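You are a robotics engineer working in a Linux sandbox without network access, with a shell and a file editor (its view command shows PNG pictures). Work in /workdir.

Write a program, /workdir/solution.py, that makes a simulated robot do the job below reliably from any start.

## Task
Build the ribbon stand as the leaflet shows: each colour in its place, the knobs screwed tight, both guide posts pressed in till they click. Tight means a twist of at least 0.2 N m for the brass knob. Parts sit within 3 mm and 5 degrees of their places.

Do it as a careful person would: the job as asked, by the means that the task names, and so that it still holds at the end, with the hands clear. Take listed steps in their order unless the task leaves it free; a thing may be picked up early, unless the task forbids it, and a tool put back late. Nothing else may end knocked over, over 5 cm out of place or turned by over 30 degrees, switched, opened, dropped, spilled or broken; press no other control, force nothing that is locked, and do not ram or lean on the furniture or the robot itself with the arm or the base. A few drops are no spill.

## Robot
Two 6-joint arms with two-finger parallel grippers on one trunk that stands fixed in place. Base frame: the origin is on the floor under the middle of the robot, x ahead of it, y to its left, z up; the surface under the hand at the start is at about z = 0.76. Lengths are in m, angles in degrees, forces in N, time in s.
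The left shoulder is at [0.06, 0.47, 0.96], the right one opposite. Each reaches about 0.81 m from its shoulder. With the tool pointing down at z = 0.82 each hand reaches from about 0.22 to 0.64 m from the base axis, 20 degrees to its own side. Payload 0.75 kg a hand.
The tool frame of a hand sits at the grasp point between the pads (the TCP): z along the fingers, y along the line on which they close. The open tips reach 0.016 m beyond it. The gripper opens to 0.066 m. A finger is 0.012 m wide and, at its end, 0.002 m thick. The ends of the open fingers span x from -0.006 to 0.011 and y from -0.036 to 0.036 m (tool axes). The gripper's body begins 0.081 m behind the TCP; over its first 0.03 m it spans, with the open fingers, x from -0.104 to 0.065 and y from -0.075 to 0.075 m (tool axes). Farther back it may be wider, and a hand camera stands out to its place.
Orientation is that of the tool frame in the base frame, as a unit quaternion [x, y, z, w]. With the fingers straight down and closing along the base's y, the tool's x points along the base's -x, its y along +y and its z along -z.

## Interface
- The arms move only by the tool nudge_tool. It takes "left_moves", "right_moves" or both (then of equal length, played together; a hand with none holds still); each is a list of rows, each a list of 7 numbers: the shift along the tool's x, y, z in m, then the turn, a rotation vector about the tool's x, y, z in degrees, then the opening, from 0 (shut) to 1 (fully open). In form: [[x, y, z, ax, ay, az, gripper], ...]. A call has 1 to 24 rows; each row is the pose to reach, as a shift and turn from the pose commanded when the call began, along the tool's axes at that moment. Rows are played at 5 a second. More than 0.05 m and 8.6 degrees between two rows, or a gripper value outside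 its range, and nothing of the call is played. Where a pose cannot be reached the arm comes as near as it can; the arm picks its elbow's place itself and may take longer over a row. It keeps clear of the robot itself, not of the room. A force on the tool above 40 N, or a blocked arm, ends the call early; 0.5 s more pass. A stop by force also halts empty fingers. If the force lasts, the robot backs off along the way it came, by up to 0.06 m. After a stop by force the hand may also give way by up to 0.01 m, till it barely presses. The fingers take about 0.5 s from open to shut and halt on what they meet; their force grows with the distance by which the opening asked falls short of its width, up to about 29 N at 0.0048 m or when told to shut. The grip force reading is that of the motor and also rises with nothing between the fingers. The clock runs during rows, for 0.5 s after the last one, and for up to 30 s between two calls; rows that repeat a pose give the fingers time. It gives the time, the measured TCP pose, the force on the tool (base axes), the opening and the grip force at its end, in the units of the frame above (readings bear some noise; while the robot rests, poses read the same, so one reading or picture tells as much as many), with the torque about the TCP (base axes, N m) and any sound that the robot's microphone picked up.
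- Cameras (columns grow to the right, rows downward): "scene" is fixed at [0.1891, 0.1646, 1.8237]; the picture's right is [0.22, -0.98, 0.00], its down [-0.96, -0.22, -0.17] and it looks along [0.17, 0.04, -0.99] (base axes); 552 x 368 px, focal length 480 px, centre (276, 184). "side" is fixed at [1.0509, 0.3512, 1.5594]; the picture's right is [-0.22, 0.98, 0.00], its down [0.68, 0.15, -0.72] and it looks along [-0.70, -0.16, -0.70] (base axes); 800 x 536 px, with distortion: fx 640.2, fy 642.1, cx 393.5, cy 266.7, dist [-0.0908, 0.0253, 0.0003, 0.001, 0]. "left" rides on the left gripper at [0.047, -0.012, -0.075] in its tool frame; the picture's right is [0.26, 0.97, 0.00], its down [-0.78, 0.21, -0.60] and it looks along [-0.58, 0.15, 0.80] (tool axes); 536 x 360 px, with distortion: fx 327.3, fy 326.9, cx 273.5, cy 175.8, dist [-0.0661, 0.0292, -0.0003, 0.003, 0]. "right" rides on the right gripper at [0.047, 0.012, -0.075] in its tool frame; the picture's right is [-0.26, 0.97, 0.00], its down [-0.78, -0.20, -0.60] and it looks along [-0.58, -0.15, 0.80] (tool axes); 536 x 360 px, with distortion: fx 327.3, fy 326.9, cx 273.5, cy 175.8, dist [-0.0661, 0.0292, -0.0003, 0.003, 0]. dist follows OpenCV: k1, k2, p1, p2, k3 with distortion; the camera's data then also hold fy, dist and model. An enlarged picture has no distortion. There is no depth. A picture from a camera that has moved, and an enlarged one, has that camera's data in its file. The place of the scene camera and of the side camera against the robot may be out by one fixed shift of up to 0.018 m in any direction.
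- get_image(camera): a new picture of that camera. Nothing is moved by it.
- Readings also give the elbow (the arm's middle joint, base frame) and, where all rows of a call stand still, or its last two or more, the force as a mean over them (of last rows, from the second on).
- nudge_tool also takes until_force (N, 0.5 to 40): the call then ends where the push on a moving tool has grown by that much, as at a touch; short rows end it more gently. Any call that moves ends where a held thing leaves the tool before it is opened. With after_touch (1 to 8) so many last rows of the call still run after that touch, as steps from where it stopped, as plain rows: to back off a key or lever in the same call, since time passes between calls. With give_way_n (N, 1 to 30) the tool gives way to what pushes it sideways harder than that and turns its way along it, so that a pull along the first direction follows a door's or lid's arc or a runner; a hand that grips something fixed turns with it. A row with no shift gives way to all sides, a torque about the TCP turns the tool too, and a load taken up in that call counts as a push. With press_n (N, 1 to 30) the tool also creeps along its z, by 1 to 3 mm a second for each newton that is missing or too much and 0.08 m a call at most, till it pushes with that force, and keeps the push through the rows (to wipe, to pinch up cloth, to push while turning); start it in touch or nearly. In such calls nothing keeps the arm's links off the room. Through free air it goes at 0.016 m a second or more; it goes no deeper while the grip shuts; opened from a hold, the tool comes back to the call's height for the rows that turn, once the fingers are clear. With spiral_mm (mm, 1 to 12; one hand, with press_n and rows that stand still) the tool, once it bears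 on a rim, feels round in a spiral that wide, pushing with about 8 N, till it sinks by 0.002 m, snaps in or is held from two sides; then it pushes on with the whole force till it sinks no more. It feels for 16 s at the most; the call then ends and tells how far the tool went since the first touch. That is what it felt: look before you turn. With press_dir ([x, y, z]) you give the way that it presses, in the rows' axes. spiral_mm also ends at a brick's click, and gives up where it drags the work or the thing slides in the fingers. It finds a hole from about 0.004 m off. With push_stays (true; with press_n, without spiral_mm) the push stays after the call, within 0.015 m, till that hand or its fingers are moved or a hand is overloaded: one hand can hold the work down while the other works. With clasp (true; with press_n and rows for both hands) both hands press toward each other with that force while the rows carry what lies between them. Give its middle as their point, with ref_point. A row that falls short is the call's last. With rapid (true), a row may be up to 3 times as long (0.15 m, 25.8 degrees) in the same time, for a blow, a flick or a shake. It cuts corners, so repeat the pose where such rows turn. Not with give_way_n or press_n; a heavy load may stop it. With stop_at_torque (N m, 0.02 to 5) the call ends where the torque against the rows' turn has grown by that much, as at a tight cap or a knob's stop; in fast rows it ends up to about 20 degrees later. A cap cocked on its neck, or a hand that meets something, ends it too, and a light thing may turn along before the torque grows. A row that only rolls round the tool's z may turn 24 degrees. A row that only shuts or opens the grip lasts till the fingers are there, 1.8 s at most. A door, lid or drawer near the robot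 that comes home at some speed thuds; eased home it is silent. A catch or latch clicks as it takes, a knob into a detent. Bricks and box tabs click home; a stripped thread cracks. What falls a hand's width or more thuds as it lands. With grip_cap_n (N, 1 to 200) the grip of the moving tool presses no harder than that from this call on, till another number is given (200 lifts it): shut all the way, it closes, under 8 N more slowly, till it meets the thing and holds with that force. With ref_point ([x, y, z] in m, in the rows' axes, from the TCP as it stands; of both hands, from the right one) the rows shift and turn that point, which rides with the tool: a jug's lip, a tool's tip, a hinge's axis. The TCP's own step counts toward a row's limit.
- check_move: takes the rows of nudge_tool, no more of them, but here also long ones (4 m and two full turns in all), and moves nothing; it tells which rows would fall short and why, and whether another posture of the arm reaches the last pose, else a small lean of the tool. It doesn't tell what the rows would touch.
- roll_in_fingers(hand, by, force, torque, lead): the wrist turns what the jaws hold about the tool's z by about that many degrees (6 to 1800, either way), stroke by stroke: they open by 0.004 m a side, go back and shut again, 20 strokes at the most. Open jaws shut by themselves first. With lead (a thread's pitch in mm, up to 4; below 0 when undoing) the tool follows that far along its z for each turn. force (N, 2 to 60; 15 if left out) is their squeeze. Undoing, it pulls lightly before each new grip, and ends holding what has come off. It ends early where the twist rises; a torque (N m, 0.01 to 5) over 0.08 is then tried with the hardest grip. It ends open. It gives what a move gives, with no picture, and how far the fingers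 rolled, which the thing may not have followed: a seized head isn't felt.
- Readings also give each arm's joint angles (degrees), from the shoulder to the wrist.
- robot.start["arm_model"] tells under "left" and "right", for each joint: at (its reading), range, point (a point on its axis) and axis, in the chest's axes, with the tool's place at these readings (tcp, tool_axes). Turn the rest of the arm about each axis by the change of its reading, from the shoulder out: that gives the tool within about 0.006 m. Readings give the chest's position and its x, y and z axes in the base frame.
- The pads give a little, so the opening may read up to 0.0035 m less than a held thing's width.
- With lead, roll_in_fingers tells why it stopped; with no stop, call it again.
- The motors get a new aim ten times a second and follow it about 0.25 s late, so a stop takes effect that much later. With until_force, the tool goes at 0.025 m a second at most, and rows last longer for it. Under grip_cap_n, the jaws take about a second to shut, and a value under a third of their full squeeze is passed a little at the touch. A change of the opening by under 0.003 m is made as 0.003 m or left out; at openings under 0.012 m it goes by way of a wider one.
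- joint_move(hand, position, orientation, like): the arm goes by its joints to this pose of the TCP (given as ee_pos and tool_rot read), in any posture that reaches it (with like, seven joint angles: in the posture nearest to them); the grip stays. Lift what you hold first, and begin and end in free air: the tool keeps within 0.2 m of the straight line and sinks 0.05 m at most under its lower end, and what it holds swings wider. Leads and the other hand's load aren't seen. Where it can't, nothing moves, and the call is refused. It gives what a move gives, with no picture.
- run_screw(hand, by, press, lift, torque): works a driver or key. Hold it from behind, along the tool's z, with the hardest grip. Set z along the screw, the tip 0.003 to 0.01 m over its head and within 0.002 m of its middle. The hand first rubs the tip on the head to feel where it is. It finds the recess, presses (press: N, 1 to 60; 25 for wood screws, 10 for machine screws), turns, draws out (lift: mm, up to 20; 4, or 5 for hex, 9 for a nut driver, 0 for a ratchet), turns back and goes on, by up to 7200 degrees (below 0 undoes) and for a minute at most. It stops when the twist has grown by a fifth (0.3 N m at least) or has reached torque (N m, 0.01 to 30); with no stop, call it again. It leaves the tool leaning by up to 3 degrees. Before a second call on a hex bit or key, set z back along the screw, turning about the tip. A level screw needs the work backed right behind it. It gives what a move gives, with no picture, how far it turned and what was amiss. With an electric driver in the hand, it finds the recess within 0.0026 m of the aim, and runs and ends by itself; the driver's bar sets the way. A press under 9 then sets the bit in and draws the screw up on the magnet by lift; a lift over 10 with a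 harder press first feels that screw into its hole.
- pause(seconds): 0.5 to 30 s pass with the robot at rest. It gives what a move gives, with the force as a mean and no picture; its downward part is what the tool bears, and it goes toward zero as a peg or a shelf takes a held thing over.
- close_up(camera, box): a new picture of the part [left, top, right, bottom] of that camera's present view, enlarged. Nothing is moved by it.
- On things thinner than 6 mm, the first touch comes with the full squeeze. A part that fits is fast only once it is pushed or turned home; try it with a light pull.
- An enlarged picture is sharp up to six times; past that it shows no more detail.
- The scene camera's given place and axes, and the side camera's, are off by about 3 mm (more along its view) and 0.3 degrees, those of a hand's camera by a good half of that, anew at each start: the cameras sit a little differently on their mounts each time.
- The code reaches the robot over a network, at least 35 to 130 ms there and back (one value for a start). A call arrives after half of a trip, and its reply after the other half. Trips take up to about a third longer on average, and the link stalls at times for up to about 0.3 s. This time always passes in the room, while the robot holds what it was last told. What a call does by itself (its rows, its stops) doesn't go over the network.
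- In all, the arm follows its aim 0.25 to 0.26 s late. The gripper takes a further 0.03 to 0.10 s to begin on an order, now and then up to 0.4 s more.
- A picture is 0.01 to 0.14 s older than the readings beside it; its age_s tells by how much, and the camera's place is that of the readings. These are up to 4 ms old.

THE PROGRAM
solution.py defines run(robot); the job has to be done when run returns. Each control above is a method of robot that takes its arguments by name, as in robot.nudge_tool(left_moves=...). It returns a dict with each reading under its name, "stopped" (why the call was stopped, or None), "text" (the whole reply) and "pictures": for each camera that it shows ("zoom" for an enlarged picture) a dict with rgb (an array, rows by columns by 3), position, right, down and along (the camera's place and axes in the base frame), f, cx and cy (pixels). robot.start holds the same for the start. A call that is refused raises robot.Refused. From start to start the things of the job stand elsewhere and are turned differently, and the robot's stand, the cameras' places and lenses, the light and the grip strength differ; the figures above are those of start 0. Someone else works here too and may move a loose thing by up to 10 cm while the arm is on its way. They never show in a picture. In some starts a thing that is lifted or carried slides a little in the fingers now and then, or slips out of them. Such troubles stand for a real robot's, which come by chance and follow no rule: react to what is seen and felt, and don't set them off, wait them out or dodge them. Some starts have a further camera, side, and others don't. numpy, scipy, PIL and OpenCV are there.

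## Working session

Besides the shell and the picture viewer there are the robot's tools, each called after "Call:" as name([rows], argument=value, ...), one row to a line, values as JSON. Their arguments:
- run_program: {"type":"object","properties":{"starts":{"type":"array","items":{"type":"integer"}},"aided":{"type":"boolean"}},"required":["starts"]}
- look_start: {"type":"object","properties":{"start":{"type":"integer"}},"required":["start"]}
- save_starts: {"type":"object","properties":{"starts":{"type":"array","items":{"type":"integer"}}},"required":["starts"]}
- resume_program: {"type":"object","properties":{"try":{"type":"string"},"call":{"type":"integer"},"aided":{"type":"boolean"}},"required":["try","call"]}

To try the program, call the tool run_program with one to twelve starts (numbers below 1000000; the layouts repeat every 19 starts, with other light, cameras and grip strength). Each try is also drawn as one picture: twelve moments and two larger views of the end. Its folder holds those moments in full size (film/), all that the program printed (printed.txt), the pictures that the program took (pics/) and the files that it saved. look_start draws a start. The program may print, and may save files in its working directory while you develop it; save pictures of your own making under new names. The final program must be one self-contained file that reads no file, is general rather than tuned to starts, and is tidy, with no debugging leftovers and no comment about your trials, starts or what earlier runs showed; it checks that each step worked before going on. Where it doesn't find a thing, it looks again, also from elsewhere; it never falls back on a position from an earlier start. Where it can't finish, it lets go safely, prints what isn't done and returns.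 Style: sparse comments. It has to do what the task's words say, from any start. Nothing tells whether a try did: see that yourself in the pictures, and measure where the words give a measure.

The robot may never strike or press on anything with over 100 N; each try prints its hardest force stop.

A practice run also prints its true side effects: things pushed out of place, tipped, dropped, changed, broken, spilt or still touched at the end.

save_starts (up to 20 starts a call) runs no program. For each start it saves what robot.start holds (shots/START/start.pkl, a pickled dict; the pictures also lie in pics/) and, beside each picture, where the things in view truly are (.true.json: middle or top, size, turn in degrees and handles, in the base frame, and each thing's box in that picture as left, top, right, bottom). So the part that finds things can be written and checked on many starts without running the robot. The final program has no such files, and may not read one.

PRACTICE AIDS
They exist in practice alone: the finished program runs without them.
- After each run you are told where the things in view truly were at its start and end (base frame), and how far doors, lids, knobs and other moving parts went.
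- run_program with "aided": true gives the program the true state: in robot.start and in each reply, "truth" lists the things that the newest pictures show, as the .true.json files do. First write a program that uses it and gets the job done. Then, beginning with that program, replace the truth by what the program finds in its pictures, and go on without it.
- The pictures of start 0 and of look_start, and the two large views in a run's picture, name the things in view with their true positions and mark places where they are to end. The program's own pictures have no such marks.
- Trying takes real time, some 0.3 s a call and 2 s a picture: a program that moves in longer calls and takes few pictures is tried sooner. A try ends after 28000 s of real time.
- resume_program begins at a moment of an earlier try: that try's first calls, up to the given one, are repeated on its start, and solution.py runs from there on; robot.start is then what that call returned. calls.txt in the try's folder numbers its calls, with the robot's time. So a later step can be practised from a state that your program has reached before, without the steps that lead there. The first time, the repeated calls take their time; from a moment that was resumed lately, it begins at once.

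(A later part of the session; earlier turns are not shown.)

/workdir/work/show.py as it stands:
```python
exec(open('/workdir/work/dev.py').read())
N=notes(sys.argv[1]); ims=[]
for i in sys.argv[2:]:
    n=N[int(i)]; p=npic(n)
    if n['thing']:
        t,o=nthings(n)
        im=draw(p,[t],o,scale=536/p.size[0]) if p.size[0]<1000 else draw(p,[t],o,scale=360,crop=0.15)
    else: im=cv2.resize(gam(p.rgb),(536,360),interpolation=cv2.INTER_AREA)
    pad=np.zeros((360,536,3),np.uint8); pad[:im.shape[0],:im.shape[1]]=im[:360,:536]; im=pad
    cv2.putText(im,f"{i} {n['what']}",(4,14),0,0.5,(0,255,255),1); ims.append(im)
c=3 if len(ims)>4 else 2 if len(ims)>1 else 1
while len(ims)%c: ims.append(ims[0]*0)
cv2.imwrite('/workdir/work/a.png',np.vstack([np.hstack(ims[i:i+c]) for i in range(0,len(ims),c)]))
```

Call:
run_program(starts=[1978,1979,1981,1983,1985,1986,1990,1993,1982,1987,1977,1976])

```text
start 1978: the program ran to its end; ended at 1728 s after 1040 calls; force stops 0; side effects: none; picture: runs/043_start1978/film.png
truly, at the start (base frame, m): ribbon stand base middle [0.405, 0.278, 0.808], turned 172.0 degrees; spacer ring middle [0.395, 0.618, 0.773], turned 71.0 degrees; wide red reel middle [0.318, 0.608, 0.782], turned -90.0 degrees; narrow white reel middle [0.507, 0.086, 0.776], turned 35.0 degrees; spacer ring middle [0.39, 0.8, 0.765], turned 166.0 degrees; wide yellow reel middle [0.271, 0.741, 0.781], turned -125.0 degrees; narrow purple reel middle [0.341, -0.076, 0.775], turned -144.0 degrees; spacer ring middle [0.401, 0.476, 0.773], turned 47.0 degrees; wide green reel middle [0.362, 0.687, 0.782], turned -90.0 degrees; narrow blue reel middle [0.4, 0.094, 0.776], turned -90.0 degrees; top bar middle [0.448, 0.608, 0.781], turned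 -90.0 degrees; brass knob middle [0.286, 0.038, 0.778], turned 148.0 degrees; brass knob middle [0.317, 0.111, 0.778], turned 28.0 degrees; brass knob middle [0.339, 0.058, 0.778], turned -136.0 degrees; guide post middle [0.435, -0.01, 0.776], turned 66.0 degrees; guide post middle [0.473, -0.117, 0.768], turned 97.0 degrees
truly, at the end (base frame, m): ribbon stand base middle [0.401, 0.28, 0.808], turned 172.0 degrees; spacer ring middle [0.398, 0.263, 0.787], turned -18.0 degrees; wide red reel middle [0.479, 0.252, 0.807], turned -88.0 degrees; narrow white reel middle [0.48, 0.251, 0.83], turned 51.0 degrees; spacer ring middle [0.317, 0.274, 0.787], turned 142.0 degrees; wide yellow reel middle [0.399, 0.262, 0.807], turned -136.0 degrees; narrow purple reel middle [0.399, 0.262, 0.83], turned 112.0 degrees; spacer ring middle [0.479, 0.251, 0.787], turned 54.0 degrees; wide green reel middle [0.316, 0.273, 0.807], turned -104.0 degrees; narrow blue reel middle [0.316, 0.273, 0.83], turned 61.0 degrees; top bar middle [0.398, 0.262, 0.845], turned 172.0 degrees; brass knob middle [0.398, 0.262, 0.86], turned -106.0 degrees; brass knob middle [0.479, 0.251, 0.86], turned 134.0 degrees; brass knob middle [0.317, 0.273, 0.86], turned -79.0 degrees; guide post middle [0.447, 0.314, 0.8], turned -76.0 degrees; guide post middle [0.366, 0.325, 0.8], turned 116.0 degrees
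Trying again, as no white reel is found
The ribbon stand is built.

start 1979: the program ran to its end; ended at 1952 s after 1155 calls; force stops 0; side effects: none; picture: runs/043_start1979/film.png
truly, at the start (base frame, m): ribbon stand base middle [0.397, 0.167, 0.808], turned 153.0 degrees; spacer ring middle [0.352, 0.656, 0.765], turned -57.0 degrees; wide red reel middle [0.305, 0.442, 0.782], turned 11.0 degrees; narrow white reel middle [0.483, -0.091, 0.776], turned -80.0 degrees; spacer ring middle [0.396, 0.443, 0.773], turned -67.0 degrees; wide yellow reel middle [0.289, 0.336, 0.782], turned 102.0 degrees; narrow purple reel middle [0.287, -0.057, 0.776], turned 100.0 degrees; spacer ring middle [0.379, 0.326, 0.771], turned 68.0 degrees; wide green reel middle [0.362, 0.556, 0.782], turned -99.0 degrees; narrow blue reel middle [0.393, -0.064, 0.776], turned -78.0 degrees; top bar middle [0.444, 0.475, 0.781], turned -90.0 degrees; brass knob middle [0.479, -0.018, 0.778], turned -51.0 degrees; brass knob middle [0.418, -0.221, 0.778], turned 54.0 degrees; brass knob middle [0.334, -0.214, 0.778], turned -149.0 degrees; guide post middle [0.362, -0.122, 0.776], turned -172.0 degrees; guide post middle [0.47, -0.153, 0.776], turned -140.0 degrees
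truly, at the end (base frame, m): ribbon stand base middle [0.393, 0.17, 0.808], turned 154.0 degrees; spacer ring middle [0.385, 0.154, 0.787], turned -177.0 degrees; wide red reel middle [0.459, 0.118, 0.807], turned -33.0 degrees; narrow white reel middle [0.459, 0.118, 0.83], turned -19.0 degrees; spacer ring middle [0.459, 0.118, 0.787], turned -51.0 degrees; wide yellow reel middle [0.385, 0.154, 0.807], turned 118.0 degrees; narrow purple reel middle [0.384, 0.155, 0.83], turned -123.0 degrees; spacer ring middle [0.31, 0.19, 0.787], turned -51.0 degrees; wide green reel middle [0.31, 0.19, 0.807], turned -171.0 degrees; narrow blue reel middle [0.311, 0.19, 0.83], turned -45.0 degrees; top bar middle [0.385, 0.155, 0.845], turned -26.0 degrees; brass knob middle [0.459, 0.118, 0.86], turned -33.0 degrees; brass knob middle [0.311, 0.19, 0.86], turned 149.0 degrees; brass knob middle [0.385, 0.154, 0.86], turned 45.0 degrees; guide post middle [0.447, 0.188, 0.8], turned -49.0 degrees; guide post middle [0.373, 0.224, 0.8], turned -42.0 degrees
The ribbon stand is built.

start 1981: the program ran to its end; ended at 1850 s after 1169 calls; force stops 0; side effects: none; picture: runs/043_start1981/film.png
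truly, at the start (base frame, m): ribbon stand base middle [0.451, 0.204, 0.808], turned -21.0 degrees; spacer ring middle [0.47, 0.706, 0.765], turned -79.0 degrees; wide red reel middle [0.335, 0.486, 0.782], turned -137.0 degrees; narrow white reel middle [0.532, -0.006, 0.776], turned -98.0 degrees; spacer ring middle [0.434, 0.494, 0.773], turned -16.0 degrees; wide yellow reel middle [0.331, 0.378, 0.781], turned 36.0 degrees; narrow purple reel middle [0.36, 0.038, 0.776], turned 147.0 degrees; spacer ring middle [0.472, 0.377, 0.771], turned -115.0 degrees; wide green reel middle [0.354, 0.634, 0.782], turned 51.0 degrees; narrow blue reel middle [0.453, 0.005, 0.776], turned -98.0 degrees; top bar middle [0.494, 0.525, 0.781], turned -90.0 degrees; brass knob middle [0.432, -0.143, 0.778], turned -156.0 degrees; brass knob middle [0.344, -0.116, 0.778], turned -42.0 degrees; brass knob middle [0.522, -0.142, 0.778], turned -158.0 degrees; guide post middle [0.389, -0.122, 0.797], turned -98.0 degrees; guide post middle [0.368, -0.058, 0.776], turned -8.0 degrees
truly, at the end (base frame, m): ribbon stand base middle [0.449, 0.205, 0.808], turned -23.0 degrees; spacer ring middle [0.531, 0.189, 0.787], turned -111.0 degrees; wide red reel middle [0.381, 0.253, 0.807], turned -107.0 degrees; narrow white reel middle [0.381, 0.253, 0.83], turned -84.0 degrees; spacer ring middle [0.379, 0.253, 0.787], turned -86.0 degrees; wide yellow reel middle [0.455, 0.221, 0.807], turned 138.0 degrees; narrow purple reel middle [0.456, 0.221, 0.83], turned -92.0 degrees; spacer ring middle [0.456, 0.221, 0.787], turned 142.0 degrees; wide green reel middle [0.531, 0.189, 0.807], turned -40.0 degrees; narrow blue reel middle [0.531, 0.19, 0.83], turned -69.0 degrees; top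 bar middle [0.455, 0.223, 0.845], turned 157.0 degrees; brass knob middle [0.456, 0.221, 0.86], turned -27.0 degrees; brass knob middle [0.38, 0.253, 0.86], turned 90.0 degrees; brass knob middle [0.531, 0.19, 0.86], turned 18.0 degrees; guide post middle [0.471, 0.152, 0.8], turned 138.0 degrees; guide post middle [0.395, 0.184, 0.8], turned 122.0 degrees
The ribbon stand is built.

start 1983: the program ran to its end; ended at 1946 s after 1168 calls; force stops 0; side effects: none; picture: runs/043_start1983/film.png
truly, at the start (base frame, m): ribbon stand base middle [0.379, 0.075, 0.808], turned -178.0 degrees; spacer ring middle [0.291, 0.669, 0.765], turned -179.0 degrees; wide red reel middle [0.314, 0.475, 0.782], turned -90.0 degrees; narrow white reel middle [0.495, -0.063, 0.776], turned -28.0 degrees; spacer ring middle [0.388, 0.475, 0.773], turned -90.0 degrees; wide yellow reel middle [0.308, 0.326, 0.781], turned 75.0 degrees; narrow purple reel middle [0.31, -0.061, 0.776], turned -89.0 degrees; spacer ring middle [0.47, 0.326, 0.77], turned 84.0 degrees; wide green reel middle [0.437, 0.675, 0.774], turned 85.0 degrees; narrow blue reel middle [0.39, -0.06, 0.776], turned -89.0 degrees; top bar middle [0.444, 0.475, 0.781], turned -90.0 degrees; brass knob middle [0.311, -0.139, 0.778], turned -89.0 degrees; brass knob middle [0.393, -0.209, 0.778], turned -14.0 degrees; brass knob middle [0.295, -0.218, 0.778], turned -110.0 degrees; guide post middle [0.375, -0.143, 0.776], turned -16.0 degrees; guide post middle [0.426, -0.129, 0.776], turned -75.0 degrees
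truly, at the end (base frame, m): ribbon stand base middle [0.379, 0.093, 0.808], turned -179.0 degrees; spacer ring middle [0.379, 0.075, 0.787], turned 155.0 degrees; wide red reel middle [0.461, 0.077, 0.807], turned -48.0 degrees; narrow white reel middle [0.462, 0.077, 0.83], turned 13.0 degrees; spacer ring middle [0.462, 0.077, 0.787], turned -154.0 degrees; wide yellow reel middle [0.379, 0.075, 0.807], turned 164.0 degrees; narrow purple reel middle [0.38, 0.074, 0.83], turned 103.0 degrees; spacer ring middle [0.298, 0.073, 0.787], turned 155.0 degrees; wide green reel middle [0.298, 0.073, 0.807], turned 43.0 degrees; narrow blue reel middle [0.299, 0.073, 0.83], turned 105.0 degrees; top bar middle [0.38, 0.075, 0.845], turned 1.0 degrees; brass knob middle [0.462, 0.077, 0.86], turned -50.0 degrees; brass knob middle [0.298, 0.073, 0.86], turned 53.0 degrees; brass knob middle [0.38, 0.075, 0.86], turned -63.0 degrees; guide post middle [0.419, 0.134, 0.8], turned 173.0 degrees; guide post middle [0.337, 0.132, 0.8], turned 26.0 degrees
Trying again, as the spacer ring is not where it was seen
The ribbon stand is built.

start 1985: the program ran to its end; ended at 1824 s after 1096 calls; force stops 0; side effects: none; picture: runs/043_start1985/film.png
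truly, at the start (base frame, m): ribbon stand base middle [0.464, 0.151, 0.808], turned 30.0 degrees; spacer ring middle [0.438, 0.565, 0.773], turned -90.0 degrees; wide red reel middle [0.488, 0.64, 0.779], turned -44.0 degrees; narrow white reel middle [0.513, -0.057, 0.776], turned -112.0 degrees; spacer ring middle [0.373, 0.674, 0.765], turned 86.0 degrees; wide yellow reel middle [0.392, 0.331, 0.782], turned -44.0 degrees; narrow purple reel middle [0.342, -0.057, 0.775], turned -109.0 degrees; spacer ring middle [0.447, 0.412, 0.773], turned -5.0 degrees; wide green reel middle [0.375, 0.522, 0.782], turned 88.0 degrees; narrow blue reel middle [0.428, -0.065, 0.776], turned -10.0 degrees; top bar middle [0.494, 0.475, 0.781], turned -90.0 degrees; brass knob middle [0.373, -0.168, 0.778], turned 62.0 degrees; brass knob middle [0.477, -0.181, 0.778], turned 45.0 degrees; brass knob middle [0.533, -0.195, 0.778], turned 5.0 degrees; guide post middle [0.342, -0.26, 0.768], turned 79.0 degrees; guide post middle [0.33, -0.124, 0.771], turned -152.0 degrees
truly, at the end (base frame, m): ribbon stand base middle [0.461, 0.154, 0.808], turned 30.0 degrees; spacer ring middle [0.452, 0.169, 0.787], turned -94.0 degrees; wide red reel middle [0.381, 0.128, 0.807], turned -102.0 degrees; narrow white reel middle [0.381, 0.128, 0.83], turned -36.0 degrees; spacer ring middle [0.38, 0.128, 0.787], turned 96.0 degrees; wide yellow reel middle [0.452, 0.169, 0.807], turned 76.0 degrees; narrow purple reel middle [0.451, 0.169, 0.83], turned 8.0 degrees; spacer ring middle [0.522, 0.21, 0.787], turned -5.0 degrees; wide green reel middle [0.523, 0.21, 0.807], turned 89.0 degrees; narrow blue reel middle [0.522, 0.21, 0.83], turned 79.0 degrees; top bar middle [0.451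, 0.17, 0.845], turned -150.0 degrees; brass knob middle [0.381, 0.128, 0.86], turned 177.0 degrees; brass knob middle [0.452, 0.169, 0.86], turned -108.0 degrees; brass knob middle [0.522, 0.21, 0.86], turned 159.0 degrees; guide post middle [0.516, 0.14, 0.8], turned 162.0 degrees; guide post middle [0.445, 0.098, 0.8], turned 129.0 degrees
The ribbon stand is built.

start 1986: the program ran to its end; ended at 1902 s after 1214 calls; force stops 0; side effects: none; picture: runs/043_start1986/film.png
truly, at the start (base frame, m): ribbon stand base middle [0.41, 0.215, 0.808], turned 22.0 degrees; spacer ring middle [0.446, 0.701, 0.765], turned -77.0 degrees; wide red reel middle [0.339, 0.506, 0.782], turned -154.0 degrees; narrow white reel middle [0.49, 0.017, 0.776], turned -57.0 degrees; spacer ring middle [0.339, 0.687, 0.765], turned -102.0 degrees; wide yellow reel middle [0.3, 0.411, 0.782], turned 176.0 degrees; narrow purple reel middle [0.294, 0.022, 0.776], turned 149.0 degrees; spacer ring middle [0.389, 0.411, 0.773], turned -66.0 degrees; wide green reel middle [0.303, 0.577, 0.782], turned -82.0 degrees; narrow blue reel middle [0.399, -0.045, 0.776], turned 91.0 degrees; top bar middle [0.445, 0.506, 0.781], turned -82.0 degrees; brass knob middle [0.408, -0.132, 0.778], turned -88.0 degrees; brass knob middle [0.29, -0.114, 0.778], turned -175.0 degrees; brass knob middle [0.481, -0.05, 0.778], turned -179.0 degrees; guide post middle [0.446, -0.108, 0.776], turned 170.0 degrees; guide post middle [0.316, -0.16, 0.775], turned -107.0 degrees
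truly, at the end (base frame, m): ribbon stand base middle [0.406, 0.217, 0.808], turned 22.0 degrees; spacer ring middle [0.476, 0.265, 0.787], turned -120.0 degrees; wide red reel middle [0.323, 0.203, 0.807], turned -122.0 degrees; narrow white reel middle [0.323, 0.202, 0.83], turned -2.0 degrees; spacer ring middle [0.4, 0.234, 0.787], turned -69.0 degrees; wide yellow reel middle [0.4, 0.235, 0.807], turned -138.0 degrees; narrow purple reel middle [0.4, 0.235, 0.83], turned -136.0 degrees; spacer ring middle [0.323, 0.203, 0.787], turned -64.0 degrees; wide green reel middle [0.476, 0.266, 0.807], turned -112.0 degrees; narrow blue reel middle [0.476, 0.265, 0.83], turned 31.0 degrees; top bar middle [0.399, 0.234, 0.845], turned 22.0 degrees; brass knob middle [0.475, 0.265, 0.86], turned 31.0 degrees; brass knob middle [0.324, 0.203, 0.86], turned 4.0 degrees; brass knob middle [0.399, 0.234, 0.86], turned 136.0 degrees; guide post middle [0.459, 0.196, 0.8], turned -22.0 degrees; guide post middle [0.384, 0.165, 0.8], turned 165.0 degrees
Trying again, as the spacer ring is not where it was seen
The ribbon stand is built.

start 1990: the program ran to its end; ended at 2030 s after 1227 calls; force stops 0; side effects: none; picture: runs/043_start1990/film.png
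truly, at the start (base frame, m): ribbon stand base middle [0.394, 0.234, 0.808], turned 143.0 degrees; spacer ring middle [0.4, 0.538, 0.773], turned -101.0 degrees; wide red reel middle [0.455, 0.675, 0.781], turned 5.0 degrees; narrow white reel middle [0.508, 0.004, 0.776], turned 96.0 degrees; spacer ring middle [0.288, 0.715, 0.765], turned -86.0 degrees; wide yellow reel middle [0.287, 0.45, 0.781], turned 55.0 degrees; narrow purple reel middle [0.294, 0.028, 0.776], turned -112.0 degrees; spacer ring middle [0.41, 0.433, 0.773], turned -87.0 degrees; wide green reel middle [0.303, 0.61, 0.782], turned -20.0 degrees; narrow blue reel middle [0.4, -0.006, 0.776], turned -90.0 degrees; top bar middle [0.46, 0.526, 0.781], turned -87.0 degrees; brass knob middle [0.298, -0.152, 0.778], turned 22.0 degrees; brass knob middle [0.379, -0.085, 0.778], turned 73.0 degrees; brass knob middle [0.315, -0.094, 0.778], turned 85.0 degrees; guide post middle [0.387, -0.139, 0.776], turned -134.0 degrees; guide post middle [0.475, -0.18, 0.772], turned -104.0 degrees
truly, at the end (base frame, m): ribbon stand base middle [0.394, 0.24, 0.808], turned 140.0 degrees; spacer ring middle [0.382, 0.226, 0.787], turned 171.0 degrees; wide red reel middle [0.444, 0.173, 0.807], turned -119.0 degrees; narrow white reel middle [0.444, 0.173, 0.83], turned 108.0 degrees; spacer ring middle [0.444, 0.173, 0.787], turned 152.0 degrees; wide yellow reel middle [0.382, 0.226, 0.807], turned -18.0 degrees; narrow purple reel middle [0.381, 0.226, 0.83], turned -106.0 degrees; spacer ring middle [0.319, 0.28, 0.787], turned -145.0 degrees; wide green reel middle [0.319, 0.28, 0.807], turned -128.0 degrees; narrow blue reel middle [0.319, 0.28, 0.83], turned -49.0 degrees; top bar middle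 [0.382, 0.226, 0.845], turned 140.0 degrees; brass knob middle [0.319, 0.279, 0.86], turned 95.0 degrees; brass knob middle [0.382, 0.226, 0.86], turned 137.0 degrees; brass knob middle [0.444, 0.173, 0.86], turned -89.0 degrees; guide post middle [0.451, 0.244, 0.8], turned -22.0 degrees; guide post middle [0.388, 0.297, 0.8], turned 113.0 degrees
Trying again, as the right arm fell short: stopped in row 6 (right hand): the held thing left the tool; the commanded pose is now the measured one
Trying again, as the left arm was stopped: stopped in row 8 (left hand): the held thing left the tool; the commanded pose is now the measured one
The ribbon stand is built.

start 1993: the program ran to its end; ended at 5313 s after 2555 calls; force stops 0; side effects: none; picture: runs/043_start1993/film.png
truly, at the start (base frame, m): ribbon stand base middle [0.386, 0.239, 0.808], turned -178.0 degrees; spacer ring middle [0.328, 0.607, 0.773], turned -164.0 degrees; wide red reel middle [0.324, 0.509, 0.782], turned -91.0 degrees; narrow white reel middle [0.515, 0.026, 0.775], turned -67.0 degrees; spacer ring middle [0.421, 0.653, 0.772], turned -128.0 degrees; wide yellow reel middle [0.29, 0.38, 0.782], turned -70.0 degrees; narrow purple reel middle [0.32, -0.006, 0.776], turned -90.0 degrees; spacer ring middle [0.381, 0.383, 0.773], turned -136.0 degrees; wide green reel middle [0.35, 0.713, 0.774], turned -86.0 degrees; narrow blue reel middle [0.4, -0.017, 0.776], turned -118.0 degrees; top bar middle [0.454, 0.508, 0.781], turned -91.0 degrees; brass knob middle [0.313, -0.062, 0.778], turned 83.0 degrees; brass knob middle [0.404, -0.107, 0.778], turned -91.0 degrees; brass knob middle [0.413, -0.178, 0.77], turned 165.0 degrees; guide post middle [0.47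, -0.213, 0.768], turned 59.0 degrees; guide post middle [0.338, -0.18, 0.771], turned -53.0 degrees
truly, at the end (base frame, m): ribbon stand base middle [0.384, 0.241, 0.808], turned -178.0 degrees; spacer ring middle [0.467, 0.226, 0.787], turned -134.0 degrees; wide red reel middle [0.467, 0.226, 0.807], turned -74.0 degrees; narrow white reel middle [0.467, 0.225, 0.83], turned -37.0 degrees; spacer ring middle [0.303, 0.22, 0.787], turned -46.0 degrees; wide yellow reel middle [0.384, 0.223, 0.807], turned -114.0 degrees; narrow purple reel middle [0.385, 0.223, 0.83], turned 46.0 degrees; spacer ring middle [0.385, 0.223, 0.787], turned -113.0 degrees; wide green reel middle [0.302, 0.22, 0.807], turned -131.0 degrees; narrow blue reel middle [0.303, 0.22, 0.83], turned -46.0 degrees; top bar middle [0.384, 0.223, 0.845], turned -179.0 degrees; brass knob middle [0.466, 0.226, 0.86], turned -137.0 degrees; brass knob middle [0.384, 0.223, 0.86], turned -51.0 degrees; brass knob middle [0.302, 0.22, 0.86], turned -89.0 degrees; guide post middle [0.423, 0.282, 0.8], turned -108.0 degrees; guide post middle [0.173, -0.141, 0.054], turned 122.0 degrees
Trying again, as no spacer ring is found
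Trying again, as the guide post is not where it was seen
Trying again, as the guide post is not in its place
Trying again, as no guide post is found
Trying again, as no guide post is found
Trying again, as no guide post is found
Trying again, as no guide post is found
Trying again, as no guide post is found
Trying again, as no guide post is found
Trying again, as no guide post is found
Trying again, as there is no way to take the guide post
Trying again, as there is no way to take the guide post
Trying again, as there is no way to take the guide post
Stopped, as the guide post could not be fitted. Not done: guide post.

start 1982: the program ran to its end; ended at 2314 s after 1409 calls; force stops 0; side effects: none; picture: runs/043_start1982/film.png
truly, at the start (base frame, m): ribbon stand base middle [0.474, 0.204, 0.808], turned -85.0 degrees; spacer ring middle [0.342, 0.697, 0.765], turned -18.0 degrees; wide red reel middle [0.308, 0.562, 0.782], turned -102.0 degrees; narrow white reel middle [0.297, -0.113, 0.776], turned 80.0 degrees; spacer ring middle [0.37, 0.488, 0.773], turned -41.0 degrees; wide yellow reel middle [0.293, 0.399, 0.782], turned -169.0 degrees; narrow purple reel middle [0.408, 0.005, 0.776], turned 175.0 degrees; spacer ring middle [0.446, 0.375, 0.77], turned 59.0 degrees; wide green reel middle [0.45, 0.719, 0.774], turned 1.0 degrees; narrow blue reel middle [0.52, -0.013, 0.775], turned -134.0 degrees; top bar middle [0.444, 0.525, 0.781], turned -90.0 degrees; brass knob middle [0.408, -0.138, 0.778], turned 87.0 degrees; brass knob middle [0.463, -0.179, 0.77], turned -60.0 degrees; brass knob middle [0.349, -0.021, 0.778], turned 83.0 degrees; guide post middle [0.398, -0.062, 0.776], turned 71.0 degrees; guide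 post middle [0.424, -0.093, 0.776], turned 80.0 degrees
truly, at the end (base frame, m): ribbon stand base middle [0.47, 0.208, 0.808], turned -84.0 degrees; spacer ring middle [0.488, 0.21, 0.787], turned -110.0 degrees; wide red reel middle [0.48, 0.292, 0.807], turned 170.0 degrees; narrow white reel middle [0.48, 0.292, 0.83], turned 52.0 degrees; spacer ring middle [0.48, 0.292, 0.787], turned -83.0 degrees; wide yellow reel middle [0.488, 0.209, 0.807], turned 72.0 degrees; narrow purple reel middle [0.488, 0.209, 0.83], turned 116.0 degrees; spacer ring middle [0.497, 0.129, 0.787], turned 7.0 degrees; wide green reel middle [0.497, 0.129, 0.807], turned -89.0 degrees; narrow blue reel middle [0.497, 0.129, 0.83], turned 127.0 degrees; top bar middle [0.487, 0.211, 0.845], turned 96.0 degrees; brass knob middle [0.488, 0.21, 0.86], turned 45.0 degrees; brass knob middle [0.497, 0.128, 0.86], turned -165.0 degrees; brass knob middle [0.48, 0.292, 0.86], turned 121.0 degrees; guide post middle [0.426, 0.245, 0.8], turned 2.0 degrees; guide post middle [0.435, 0.163, 0.8], turned 25.0 degrees
Trying again, as the guide post is not in its place
The ribbon stand is built.

start 1987: the program ran to its end; ended at 1982 s after 1249 calls; force stops 0; side effects: none; picture: runs/043_start1987/film.png
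truly, at the start (base frame, m): ribbon stand base middle [0.401, 0.195, 0.808], turned -138.0 degrees; spacer ring middle [0.389, 0.596, 0.773], turned 81.0 degrees; wide red reel middle [0.311, 0.62, 0.782], turned 6.0 degrees; narrow white reel middle [0.387, -0.178, 0.774], turned -61.0 degrees; spacer ring middle [0.475, 0.688, 0.771], turned 85.0 degrees; wide yellow reel middle [0.377, 0.46, 0.782], turned 22.0 degrees; narrow purple reel middle [0.279, 0.005, 0.775], turned -23.0 degrees; spacer ring middle [0.468, 0.376, 0.765], turned -12.0 degrees; wide green reel middle [0.317, 0.699, 0.779], turned -14.0 degrees; narrow blue reel middle [0.451, 0.011, 0.776], turned 31.0 degrees; top bar middle [0.453, 0.546, 0.781], turned -87.0 degrees; brass knob middle [0.298, -0.067, 0.778], turned 158.0 degrees; brass knob middle [0.365, -0.065, 0.778], turned 118.0 degrees; brass knob middle [0.48, -0.084, 0.778], turned -90.0 degrees; guide post middle [0.461, -0.143, 0.776], turned 75.0 degrees; guide post middle [0.31, -0.163, 0.774], turned -111.0 degrees
truly, at the end (base frame, m): ribbon stand base middle [0.403, 0.195, 0.808], turned -137.0 degrees; spacer ring middle [0.475, 0.237, 0.787], turned 37.0 degrees; wide red reel middle [0.474, 0.237, 0.807], turned -7.0 degrees; narrow white reel middle [0.475, 0.237, 0.83], turned 137.0 degrees; spacer ring middle [0.355, 0.126, 0.787], turned 111.0 degrees; wide yellow reel middle [0.415, 0.181, 0.807], turned 24.0 degrees; narrow purple reel middle [0.415, 0.181, 0.83], turned 26.0 degrees; spacer ring middle [0.415, 0.181, 0.787], turned 5.0 degrees; wide green reel middle [0.356, 0.125, 0.807], turned -58.0 degrees; narrow blue reel middle [0.356, 0.125, 0.83], turned 108.0 degrees; top bar middle [0.415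, 0.183, 0.845], turned -137.0 degrees; brass knob middle [0.475, 0.238, 0.86], turned -126.0 degrees; brass knob middle [0.415, 0.182, 0.86], turned 157.0 degrees; brass knob middle [0.355, 0.125, 0.86], turned 40.0 degrees; guide post middle [0.345, 0.196, 0.8], turned 151.0 degrees; guide post middle [0.405, 0.252, 0.8], turned -178.0 degrees
Trying again, as the fingers do not get down round the guide post
The ribbon stand is built.

start 1977: the program ran to its end; ended at 2100 s after 1262 calls; force stops 0; side effects: none; picture: runs/043_start1977/film.png
truly, at the start (base frame, m): ribbon stand base middle [0.512, 0.196, 0.808], turned 42.0 degrees; spacer ring middle [0.464, 0.595, 0.773], turned -159.0 degrees; wide red reel middle [0.391, 0.574, 0.782], turned -19.0 degrees; narrow white reel middle [0.553, -0.009, 0.776], turned -30.0 degrees; spacer ring middle [0.535, 0.67, 0.772], turned -13.0 degrees; wide yellow reel middle [0.411, 0.475, 0.782], turned 140.0 degrees; narrow purple reel middle [0.391, 0.013, 0.776], turned 79.0 degrees; spacer ring middle [0.392, 0.383, 0.772], turned 40.0 degrees; wide green reel middle [0.448, 0.721, 0.774], turned 138.0 degrees; narrow blue reel middle [0.588, -0.138, 0.776], turned -73.0 degrees; top bar middle [0.557, 0.524, 0.781], turned -89.0 degrees; brass knob middle [0.494, -0.18, 0.77], turned 20.0 degrees; brass knob middle [0.469, -0.053, 0.778], turned 137.0 degrees; brass knob middle [0.422, -0.168, 0.778], turned -127.0 degrees; guide post middle [0.397, -0.077, 0.775], turned -147.0 degrees; guide post middle [0.43, -0.115, 0.776], turned -177.0 degrees
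truly, at the end (base frame, m): ribbon stand base middle [0.498, 0.216, 0.808], turned 40.0 degrees; spacer ring middle [0.486, 0.229, 0.787], turned -157.0 degrees; wide red reel middle [0.423, 0.177, 0.807], turned -49.0 degrees; narrow white reel middle [0.424, 0.177, 0.83], turned 61.0 degrees; spacer ring middle [0.549, 0.283, 0.787], turned -61.0 degrees; wide yellow reel middle [0.486, 0.23, 0.807], turned 152.0 degrees; narrow purple reel middle [0.486, 0.229, 0.83], turned 153.0 degrees; spacer ring middle [0.424, 0.177, 0.787], turned 52.0 degrees; wide green reel middle [0.548, 0.284, 0.807], turned -149.0 degrees; narrow blue reel middle [0.548, 0.284, 0.83], turned 92.0 degrees; top bar middle [0.486, 0.229, 0.845], turned -139.0 degrees; brass knob middle [0.548, 0.283, 0.86], turned 5.0 degrees; brass knob middle [0.424, 0.177, 0.86], turned -25.0 degrees; brass knob middle [0.486, 0.23, 0.86], turned -71.0 degrees; guide post middle [0.493, 0.159, 0.8], turned 25.0 degrees; guide post middle [0.555, 0.212, 0.8], turned 28.0 degrees
Trying again, as the spacer ring is not in its place
Trying again, as the knob is not where it was seen
The ribbon stand is built.

start 1976: the program ran to its end; ended at 1828 s after 1132 calls; force stops 0; side effects: none; picture: runs/043_start1976/film.png
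truly, at the start (base frame, m): ribbon stand base middle [0.463, 0.147, 0.808], turned -10.0 degrees; spacer ring middle [0.454, 0.573, 0.773], turned -92.0 degrees; wide red reel middle [0.378, 0.485, 0.782], turned -92.0 degrees; narrow white reel middle [0.527, -0.033, 0.776], turned 90.0 degrees; spacer ring middle [0.375, 0.558, 0.773], turned -1.0 degrees; wide yellow reel middle [0.376, 0.395, 0.782], turned -92.0 degrees; narrow purple reel middle [0.348, -0.069, 0.776], turned -81.0 degrees; spacer ring middle [0.438, 0.346, 0.773], turned 91.0 degrees; wide green reel middle [0.37, 0.622, 0.782], turned 78.0 degrees; narrow blue reel middle [0.438, -0.026, 0.776], turned -14.0 degrees; top bar middle [0.508, 0.481, 0.781], turned -92.0 degrees; brass knob middle [0.361, -0.146, 0.778], turned -81.0 degrees; brass knob middle [0.403, -0.123, 0.778], turned 26.0 degrees; brass knob middle [0.493, -0.16, 0.778], turned 132.0 degrees; guide post middle [0.448, -0.124, 0.776], turned 0.0 degrees; guide post middle [0.333, -0.198, 0.774], turned -171.0 degrees
truly, at the end (base frame, m): ribbon stand base middle [0.445, 0.157, 0.808], turned -9.0 degrees; spacer ring middle [0.529, 0.163, 0.787], turned -124.0 degrees; wide red reel middle [0.367, 0.188, 0.807], turned -137.0 degrees; narrow white reel middle [0.367, 0.188, 0.83], turned -44.0 degrees; spacer ring middle [0.367, 0.188, 0.787], turned -61.0 degrees; wide yellow reel middle [0.448, 0.176, 0.807], turned -121.0 degrees; narrow purple reel middle [0.447, 0.176, 0.83], turned -36.0 degrees; spacer ring middle [0.448, 0.175, 0.787], turned 121.0 degrees; wide green reel middle [0.528, 0.163, 0.807], turned 48.0 degrees; narrow blue reel middle [0.528, 0.163, 0.83], turned 28.0 degrees; top bar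 middle [0.447, 0.176, 0.845], turned 171.0 degrees; brass knob middle [0.448, 0.175, 0.86], turned 76.0 degrees; brass knob middle [0.367, 0.188, 0.86], turned 150.0 degrees; brass knob middle [0.529, 0.163, 0.86], turned -90.0 degrees; guide post middle [0.399, 0.124, 0.8], turned 130.0 degrees; guide post middle [0.48, 0.112, 0.8], turned -33.0 degrees
The ribbon stand is built.
```

```bash
cd /workdir; grep -v "HEARD.*torque" runs/043_start1993/log.txt | awk '/STEP guide post/{f=1} f' | grep -v "settled\|peg " | head -90 | cut -c1-170
```

```text
STEP guide post False
  SNAP 1061 step 1884.1 cpu 101
  plan None inf
  #182 fit base 0.80 [-1.  -1.6  1.1] [0.1 0.1 0.1] 
  handover -90 1.4
  #183 fit guide post 0.63 [-0.1 -0.9  0.6] [ 0.3  0.4 -0.1] 
  HEARD 1072 1909.5 ['heard: thud'] {'heard': 'thud'}
  #184 fit guide post 0.08 [-0.1  1.   0.9] [ 0.  -0.3  1. ] 
TROUBLE the guide post is not where it was seen
  #185 survey
  #186 fit base 0.81 [ 0.3  0.4 -1. ] [-0.  -0.  -0.2] 
STEP guide post True
  SNAP 1097 step 1928.1 cpu 105
  #187 fit base 0.81 [-0.3 -0.2  0.9] [0.  0.1 0.2] 
  #188 examined guide post 0.15 [0.2  0.25 0.19] [433. 287. 793.] 0.00 [0. 0. 0.] [0. 0. 0.] 
  found guide post [('0.01', [352.0, -149.0, 795.0], '0.99'), ('0.01', [346.0, -159.0, 806.0], '-0.93'), ('0.00', [450.0, -138.0, 795.0], '0.99')]
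  #189 examined guide post 0.05 [0.06 0.09 0.05] [ 344. -178.  771.] 0.00 [0. 0. 0.] [0. 0. 0.] 
  found guide post [('0.32', [460.0, 209.0, 806.0], '0.99'), ('0.27', [484.0, 209.0, 806.0], '1.00'), ('0.22', [493.0, 213.0, 787.0], '0.10'), ('0.21', [460.0, 247.0, 848
  found guide post [('0.29', [512.0, 265.0, 764.0], '-0.00'), ('0.26', [510.0, 259.0, 783.0], '-0.99'), ('0.21', [480.0, 190.0, 868.0], '0.99'), ('0.20', [474.0, 201.0, 8
  #190 examined guide post 0.17 [0.25 0.31 0.11] [493. 220. 790.] 0.10 [0. 0. 0.] [0. 0. 0.] 
  #191 examined guide post 0.26 [0.27 0.18 0.38] [511. 261. 767.] 0.34 [0. 0. 0.] [0. 0. 0.] 
  #192 examined guide post 0.26 [0.26 0.23 0.28] [506. 256. 784.] 0.37 [0. 0. 0.] [0. 0. 0.] 
  #193 examined guide post 0.22 [0.27 0.2  0.23] [484. 191. 866.] 0.25 [0. 0. 0.] [0. 0. 0.] 
  found guide post [('0.32', [460.0, 209.0, 806.0], '0.99'), ('0.27', [484.0, 209.0, 806.0], '1.00'), ('0.22', [493.0, 213.0, 787.0], '0.10'), ('0.21', [460.0, 247.0, 848
  found guide post [('0.26', [513.0, 265.0, 765.0], '0.05'), ('0.22', [449.0, 238.0, 808.0], '1.00'), ('0.16', [453.0, 189.0, 867.0], '0.97'), ('0.15', [485.0, 204.0, 842
  #194 examined guide post 0.17 [0.23 0.24 0.18] [490. 217. 784.] 0.07 [0. 0. 0.] [0. 0. 0.] 
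  #195 examined guide post 0.33 [0.31 0.24 0.47] [513. 264. 766.] 0.24 [0. 0. 0.] [0. 0. 0.] 
  #196 examined guide post 0.00 [0.45 0.   0.38] [450. 238. 805.] 0.23 [0. 0. 0.] [0. 0. 0.] 
  #197 examined guide post 0.25 [0.27 0.17 0.36] [453. 185. 879.] 0.22 [0. 0. 0.] [0. 0. 0.] 
  plan None inf
  handover -90 0.0
  #198 fit guide post 0.55 [-0.1  0.9 -1.2] [0.7 1.1 0.2] 
  #199 fit guide post 0.62 [-0.  -0.5 -0.1] [-0.1 -0.2 -0. ] 
    sunk 3 above -0.6 beyond 0.28 [-10.4  -4.9   7.2]
  gripped 0.0107 32.9 [0.13 0.61 0.63]
  #200 held guide post 0.58 [-0.2  0.  -0.4] [ 0.  -0.  -0.1] G [26.6 -0.1  8.7] [-1.    0.01 -0.01] w 10.7
  #201 held guide post 0.78 [0.1 0.  0.1] [-0.  -0.   0.2] G [26.7 -0.   8.8] [-1.    0.   -0.01] w 10.7
  #202 offered post 0.63 [-0.4  0.9 -2.6] [0.8 0.4 0.1] 
  #203 offered post 0.75 [ 0.2 -0.1 -0.2] [-0.2 -0.2  0.1] 
    sunk 1 above -1.6 beyond -0.14 [-2.9  4.8  2.1]
  gripped 0.0127 [-1.05 -1.75  0.97]
  #204 held guide post 0.67 [-0.6 -0.4 -0.5] [-0.5  1.4  0. ] G [ 4.6  2.  60.5] [-0.03 -0.02 -1.  ] w 12.7
  SNAP 1182 fetched 2136.1 cpu 134
  #205 held guide post 0.73 [ 0.1  0.  -1. ] [ 0.1 -0.2 -0. ] G [ 4.6  2.  59.5] [-0.03 -0.01 -1.  ] w 12.7
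  #206 fit base 0.80 [-0.  -0.2  0.2] [ 0.  -0.  -0.1] 
    sunk 1 above 6.1 beyond 0.68 [-6.6  3.2  9.5]
  entered -4.4 [ 0.48 -0.87  6.62]
  #207 held guide post 0.73 [ 0.4  0.1 -0.5] [-0.2  0.4  0. ] G [ 5.2  2.3 59. ] [-0.04 -0.02 -1.  ] w 12.4
  #208 fit base nan [-0.1 -0.   0.1] [ 0. -0.  0.] 
    sunk 2 above 4.9 beyond 1.05 [-7.3  4.6  9.1]
  entered -5.6 [ 0.48 -1.78  5.41]
  #209 fit base 0.91 [-0.2  0.1 -0. ] [-0.  0.  0.] 
  #210 fit guide post 0.32 [ 0.1 -0.3  0.2] [ 0.  -1.8 -0. ] 
TROUBLE the guide post is not in its place
  #211 survey
  #212 fit base 0.79 [ 0.5  0.4 -1.1] [-0.  -0.  -0.1] 
STEP guide post True
  SNAP 1227 step 2182.1 cpu 138
  #213 fit base 0.79 [-0.5 -0.4  2. ] [-0.   0.2  0.2] 
  #214 examined guide post 0.27 [0.31 0.38 0.28] [436. 280. 801.] 0.06 [0. 0. 0.] [0. 0. 0.] 
  found guide post [('0.41', [458.0, 285.0, 789.0], '-0.01'), ('0.31', [460.0, 208.0, 807.0], '1.00'), ('0.28', [286.0, 231.0, 810.0], '0.99'), ('0.26', [484.0, 208.0, 80
  found guide post [('0.40', [458.0, 285.0, 787.0], '-0.00'), ('0.28', [439.0, 291.0, 806.0], '-0.98'), ('0.21', [440.0, 288.0, 789.0], '-0.03'), ('0.19', [468.0, 290.0, 
  #215 examined guide post 0.54 [0.54 0.52 0.56] [458. 285. 787.] 0.48 [0. 0. 0.] [0. 0. 0.] 
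  #216 examined guide post 0.54 [0.54 0.52 0.56] [458. 285. 787.] 0.48 [0. 0. 0.] [0. 0. 0.] 
  #217 examined guide post 0.35 [0.34 0.28 0.42] [438. 291. 806.] 0.36 [0. 0. 0.] [0. 0. 0.] 
  #218 examined guide post 0.34 [0.32 0.32 0.36] [454. 286. 784.] 0.42 [0. 0. 0.] [0. 0. 0.] 
  #219 examined guide post 0.31 [0.31 0.34 0.28] [472. 289. 793.] 0.32 [0. 0. 0.] [0. 0. 0.] 
  found guide post [('0.31', [460.0, 208.0, 807.0], '1.00'), ('0.26', [484.0, 208.0, 807.0], '1.00'), ('0.21', [484.0, 217.0, 876.0], '0.99'), ('0.20', [460.0, 246.0, 849
  found guide post [('0.34', [480.0, 195.0, 784.0], '0.97'), ('0.23', [516.0, 240.0, 784.0], '-0.95'), ('0.19', [453.0, 246.0, 850.0], '0.99'), ('0.16', [459.0, 210.0, 84
  #220 examined guide post 0.14 [0.18 0.2  0.21] [477. 221. 880.] 0.00 [0. 0. 0.] [0. 0. 0.] 
  #221 examined guide post 0.00 [0.59 0.   0.61] [477. 195. 783.] 0.36 [0. 0. 0.] [0. 0. 0.] 
  #222 examined guide post 0.26 [0.24 0.16 0.43] [515. 241. 784.] 0.24 [0. 0. 0.] [0. 0. 0.] 
  #223 examined guide post 0.21 [0.26 0.27 0.16] [456. 244. 849.] 0.17 [0. 0. 0.] [0. 0. 0.] 
  plan None inf
  dislodge left 2.4 0.066 [-7.81 44.32  0.  ] [ 0.  0. -1.]
  #224 fit guide post 0.59 [-0.6  2.4  0.5] [0.1 0.6 0.6] 
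    sunk 2 above -3.3 beyond -0.16 [-7.4  3.3  2. ]
  #225 survey
  #226 fit base 0.78 [ 0.6  0.5 -1.4] [-0.  -0.  -0.1] 
  found guide post [('0.43', [451.0, 332.0, 765.0], '0.01'), ('0.30', [385.0, 364.0, 791.0], '0.99'), ('0.25', [386.0, 365.0, 764.0], '-0.04'), ('0.25', [422.0, 340.0, 78
  #227 examined guide post 0.33 [0.38 0.39 0.29] [445. 331. 777.] 0.40 [0. 0. 0.] [0. 0. 0.] 
  #228 examined guide post 0.63 [0.62 0.67 0.59] [450. 332. 766.] 0.52 [0. 0. 0.] [0. 0. 0.] 
  #229 examined guide post 0.30 [0.29 0.25 0.37] [383. 364. 793.] 0.43 [0. 0. 0.] [0. 0. 0.] 
  #230 examined guide post 0.31 [0.31 0.28 0.36] [385. 365. 764.] 0.48 [0. 0. 0.] [0. 0. 0.] 
  #231 examined guide post 0.31 [0.32 0.27 0.36] [427. 339. 779.] 0.35 [0. 0. 0.] [0. 0. 0.] 
  found guide post [('0.29', [459.0, 209.0, 806.0], '0.99'), ('0.25', [484.0, 208.0, 806.0], '1.00'), ('0.21', [494.0, 213.0, 787.0], '0.11'), ('0.21', [484.0, 217.0, 874
  found guide post [('0.24', [512.0, 265.0, 764.0], '0.04'), ('0.24', [450.0, 238.0, 807.0], '1.00'), ('0.22', [477.0, 191.0, 868.0], '-0.97'), ('0.18', [485.0, 203.0, 84
  #232 examined guide post 0.20 [0.21 0.27 0.19] [489. 216. 782.] 0.09 [0. 0. 0.] [0. 0. 0.] 
  #233 examined guide post 0.29 [0.3  0.21 0.42] [511. 262. 766.] 0.34 [0. 0. 0.] [0. 0. 0.] 
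  #234 examined guide post 0.00 [0.4 0.  0.2] [451. 239. 816.] 0.29 [0. 0. 0.] [0. 0. 0.] 
```

```bash
cd /workdir; grep -v "HEARD.*torque" runs/043_start1982/log.txt | grep -B42 -A22 "TROUBLE the guide post is not in its place" | cut -c1-170
```

```text
    tighten j6 -155.5 lag 3.12 twist 0.30 w 26.1 [-0.9 -0.3  6.5]
    tighten j6 -152.6 lag 3.15 twist 0.41 w 26.1 [-9.   7.   4.4]
    tighten j6 -149.7 lag 3.26 twist 0.42 w 26.1 [ 8.3 -6.5 12.6]
    stroke twist 0.42 w 26.1 [ 8.3 -6.5 12.6]
    tips above bar 6.5
  #132 fit base 0.64 [ 0.1 -0.1 -0.2] [ 0.  -0.   0.1] 
  #133 fit knob 0.78 [-0.1 -0.3  1.6] [ -0.2   0.2 -12. ] 
  seat [ 0.26 -0.19  1.58] 0.2
STEP guide post False
  SNAP 991 step 1613.4 cpu 62
  plan None inf
  #134 fit base 0.72 [ 0.5 -1.4  0.7] [-0.  -0.1 -0.1] 
  handover -90 0.0
  #135 fit guide post 0.67 [ 0.6  1.9 -1.8] [-1.   0.4 -1.1] 
    peg 8.3 -2.2
  #136 fit guide post 0.73 [ 0.3 -0.3 -0.1] [ 0.8 -0.3 -0.2] 
    settled 2 [-0.55 -0.45] above -1.3 askew 0.11
    settled 2 [0.01 0.95] above 7.7 askew -0.64
    sunk 1 above 0.6 beyond 0.06 [ -9.  -11.    2.6]
  gripped 0.0105 32.8 [ 0.14 -0.59 -2.08]
  #137 held guide post 0.64 [-0.2 -0.5 -1.3] [ 0.   0.5 -0.2] G [26.5 -1.  10.5] [-1.    0.01 -0.01] w 10.5
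  #138 held guide post 0.79 [ 0.2 -0.1 -0.3] [ 0.   0.4 -0.1] G [26.7 -1.1 10.1] [-1.    0.02 -0.  ] w 10.5
  #139 offered post 0.58 [ 1.1 -1.2 -1.9] [ 0.5  0.6 -0.2] 
  #140 offered post 0.65 [ 0.2 -0.1 -0.3] [ 0.1  0.1 -0. ] 
    settled 1 [-0.28  0.49] above 5.5 askew -0.72
    sunk 1 above -0.7 beyond -0.05 [-1.9  6.4  0.2]
  gripped 0.0144 [-0.51 -0.5   0.69]
  #141 held guide post 0.60 [-1.2  0.3  1. ] [-1.6  0.1  0. ] G [ 2.4  1.8 62.3] [-0.   -0.03 -1.  ] w 14.4
  SNAP 1038 fetched 1691.1 cpu 66
    slid 0.5990019141790909 0.6807920716386819
  #142 held guide post 0.68 [-2.6  0.4  3.6] [ 0.8 -1.5  0. ] G [-1.   1.9 65.9] [ 0.02 -0.02 -1.  ] w 14.4
  #143 fit base 0.79 [ 0.3 -0.1 -0.2] [ 0.1 -0.  -0. ] 
    settled 1 [-0.    0.09] above 6.2 askew -0.12
    sunk 2 above 6.1 beyond 0.96 [-8.6  4.3 10.6]
  entered -4.4 [ 0.87 -0.76  6.55]
  #144 held guide post 0.65 [0.  0.  0.7] [ 0.2  0.8 -0. ] G [-0.5  1.8 66.6] [ 0.01 -0.02 -1.  ] w 14.4
  #145 fit base nan [-0.3 -0.  -0. ] [0. 0. 0.] 
    settled 4 [0.34 0.49] above 7.7 askew -0.30
    sunk 2 above 5.0 beyond 1.12 [-5.9  3.7  9.9]
  entered -5.5 [-0.46 -1.88  5.52]
  #146 fit base 0.70 [-0.2 -0.7 -0. ] [0.1 0.  0.1] 
  #147 fit guide post 0.31 [ 1.3 -0.6  3.2] [-0.6  1.7  0. ] 
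TROUBLE the guide post is not in its place
  #148 survey
  #149 fit base 0.73 [-1.1  0.3 -2. ] [ 0.  -0.  -0.2] 
STEP guide post True
  SNAP 1082 step 1730.9 cpu 69
  #150 fit base 0.76 [1.  0.5 2.6] [-0.1  0.   0.1] 
    peg -0.0 -5.0
  #151 examined guide post 0.21 [0.28 0.26 0.27] [424. 240. 797.] 0.05 [0. 0. 0.] [0. 0. 0.] 
  found guide post [('0.44', [432.0, 216.0, 792.0], '-0.01'), ('0.30', [452.0, 281.0, 812.0], '0.99'), ('0.30', [430.0, 226.0, 813.0], '-0.98'), ('0.28', [492.0, 308.0, 8
  found guide post [('0.25', [432.0, 216.0, 792.0], '-0.00'), ('0.15', [428.0, 210.0, 812.0], '-0.96'), ('0.14', [421.0, 245.0, 792.0], '0.01'), ('0.12', [415.0, 235.0, 8
    peg 13.3 -4.7
  #152 examined guide post 0.48 [0.48 0.51 0.45] [432. 216. 791.] 0.29 [0. 0. 0.] [0. 0. 0.] 
    peg 13.2 -4.7
  #153 examined guide post 0.48 [0.48 0.5  0.45] [432. 216. 791.] 0.29 [0. 0. 0.] [0. 0. 0.] 
    peg 1.7 -0.0
  #154 examined guide post 0.23 [0.24 0.16 0.32] [425. 212. 816.] 0.20 [0. 0. 0.] [0. 0. 0.] 
    peg 3.7 -12.2
  #155 examined guide post 0.36 [0.31 0.34 0.38] [425. 244. 786.] 0.14 [0. 0. 0.] [0. 0. 0.] 
    peg -6.0 -0.0
  #156 examined guide post 0.26 [0.27 0.23 0.29] [420. 234. 802.] 0.19 [0. 0. 0.] [0. 0. 0.] 
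  found guide post [('0.11', [423.0, 275.0, 860.0], '-0.97'), ('0.10', [433.0, 275.0, 845.0], '-1.00'), ('0.00', [390.0, 267.0, 792.0], '0.05'), ('0.00', [397.0, 270.0, 7
    peg 0.7 -0.0
  #157 examined guide post 0.21 [0.29 0.37 0.16] [439. 222. 810.] 0.08 [0. 0. 0.] [0. 0. 0.] 
```

```bash
cd /workdir; export OMP_NUM_THREADS=1; sed -n 1060,1078p runs/043_start1993/calls.txt | cut -c1-200; python work/show.py 043_start1993 183 184; for f in runs/0{27,39,43}_*/log.txt; do grep -v HEARD $f | awk -v n=$(echo $f | cut -c15-18) '/^STEP/{on=($0~/guide post/); if(s!="")printf "%s:%s; ", n, s; s=""} on&&/entered/{s=s" "$2} on&&/TROUBLE the guide post is not in its/{s=s" BAD"} END{if(s!="")printf "%s:%s; ", n, s}'; done
```

```text
1060 1884.1 s pause
1061 1884.2 s close_up
1062 1887.3 s nudge_tool
1063 1888.5 s pause
1064 1888.6 s close_up
1065 1894.3 s nudge_tool
1066 1896.9 s nudge_tool
1067 1902.4 s nudge_tool
1068 1905.4 s nudge_tool
1069 1906.5 s pause
1070 1906.7 s close_up
1071 1908.3 s nudge_tool
1072 1909.5 s pause
1073 1909.6 s close_up
1074 1910.8 s pause
1075 1911.9 s pause
1076 1912.8 s nudge_tool
1077 1914.0 s nudge_tool
1078 1915.7 s nudge_tool
1919: -10.0; 1919: -7.9; 1920: -7.8; 1923: -0.8 -0.6 -1.2 -1.8; 1923: -3.4 -3.5 -3.3 -10.5; 1923: -9.3; 1927: -7.8; 1928: -8.4; 1928: -10.2; 1930: -9.6; 1931: -9.9; 1931: -11.8; 1933: -8.9; 1933: -9.7; 1940: 2.0 1.0 -8.2; 1940: -7.7; 1957: -8.9; 1957: -7.4; 1958: -8.1; 1958: -9.9; 1961: -10.3; 1961: -8.5; 1965: -9.6; 1965: -10.5; 1969: -9.3; 1969: -11.4; 1970: -8.9; 1970: -10.9; 1972: -10.2; 1972: -9.1; 1973: 0.8 -10.2; 1973: 0.0 -9.6; 1975: -9.8; 1975: -9.6; 1976: -10.4; 1976: -10.2; 1977: -8.4; 1977: 0.0 -9.6; 1978: -9.6; 1978: 2.9 2.8 1.7 -8.6; 1979: 3.2 2.7 1.7 -8.2; 1979: 2.1 1.5 1.3 -9.0; 1981: -10.3; 1981: -10.4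; 1982: -4.4 -5.5 BAD; 1982: -10.4; 1982: 0.5 0.0 -10.0; 1983: -10.7; 1983: -8.8; 1985: -8.3; 1985: -10.4; 1986: -10.6; 1986: -10.0; 1987: -10.1; 1987: -10.1; 1990: -9.4; 1990: -10.1; 1993: -4.4 -5.6 BAD; 1993: -10.7; 
```

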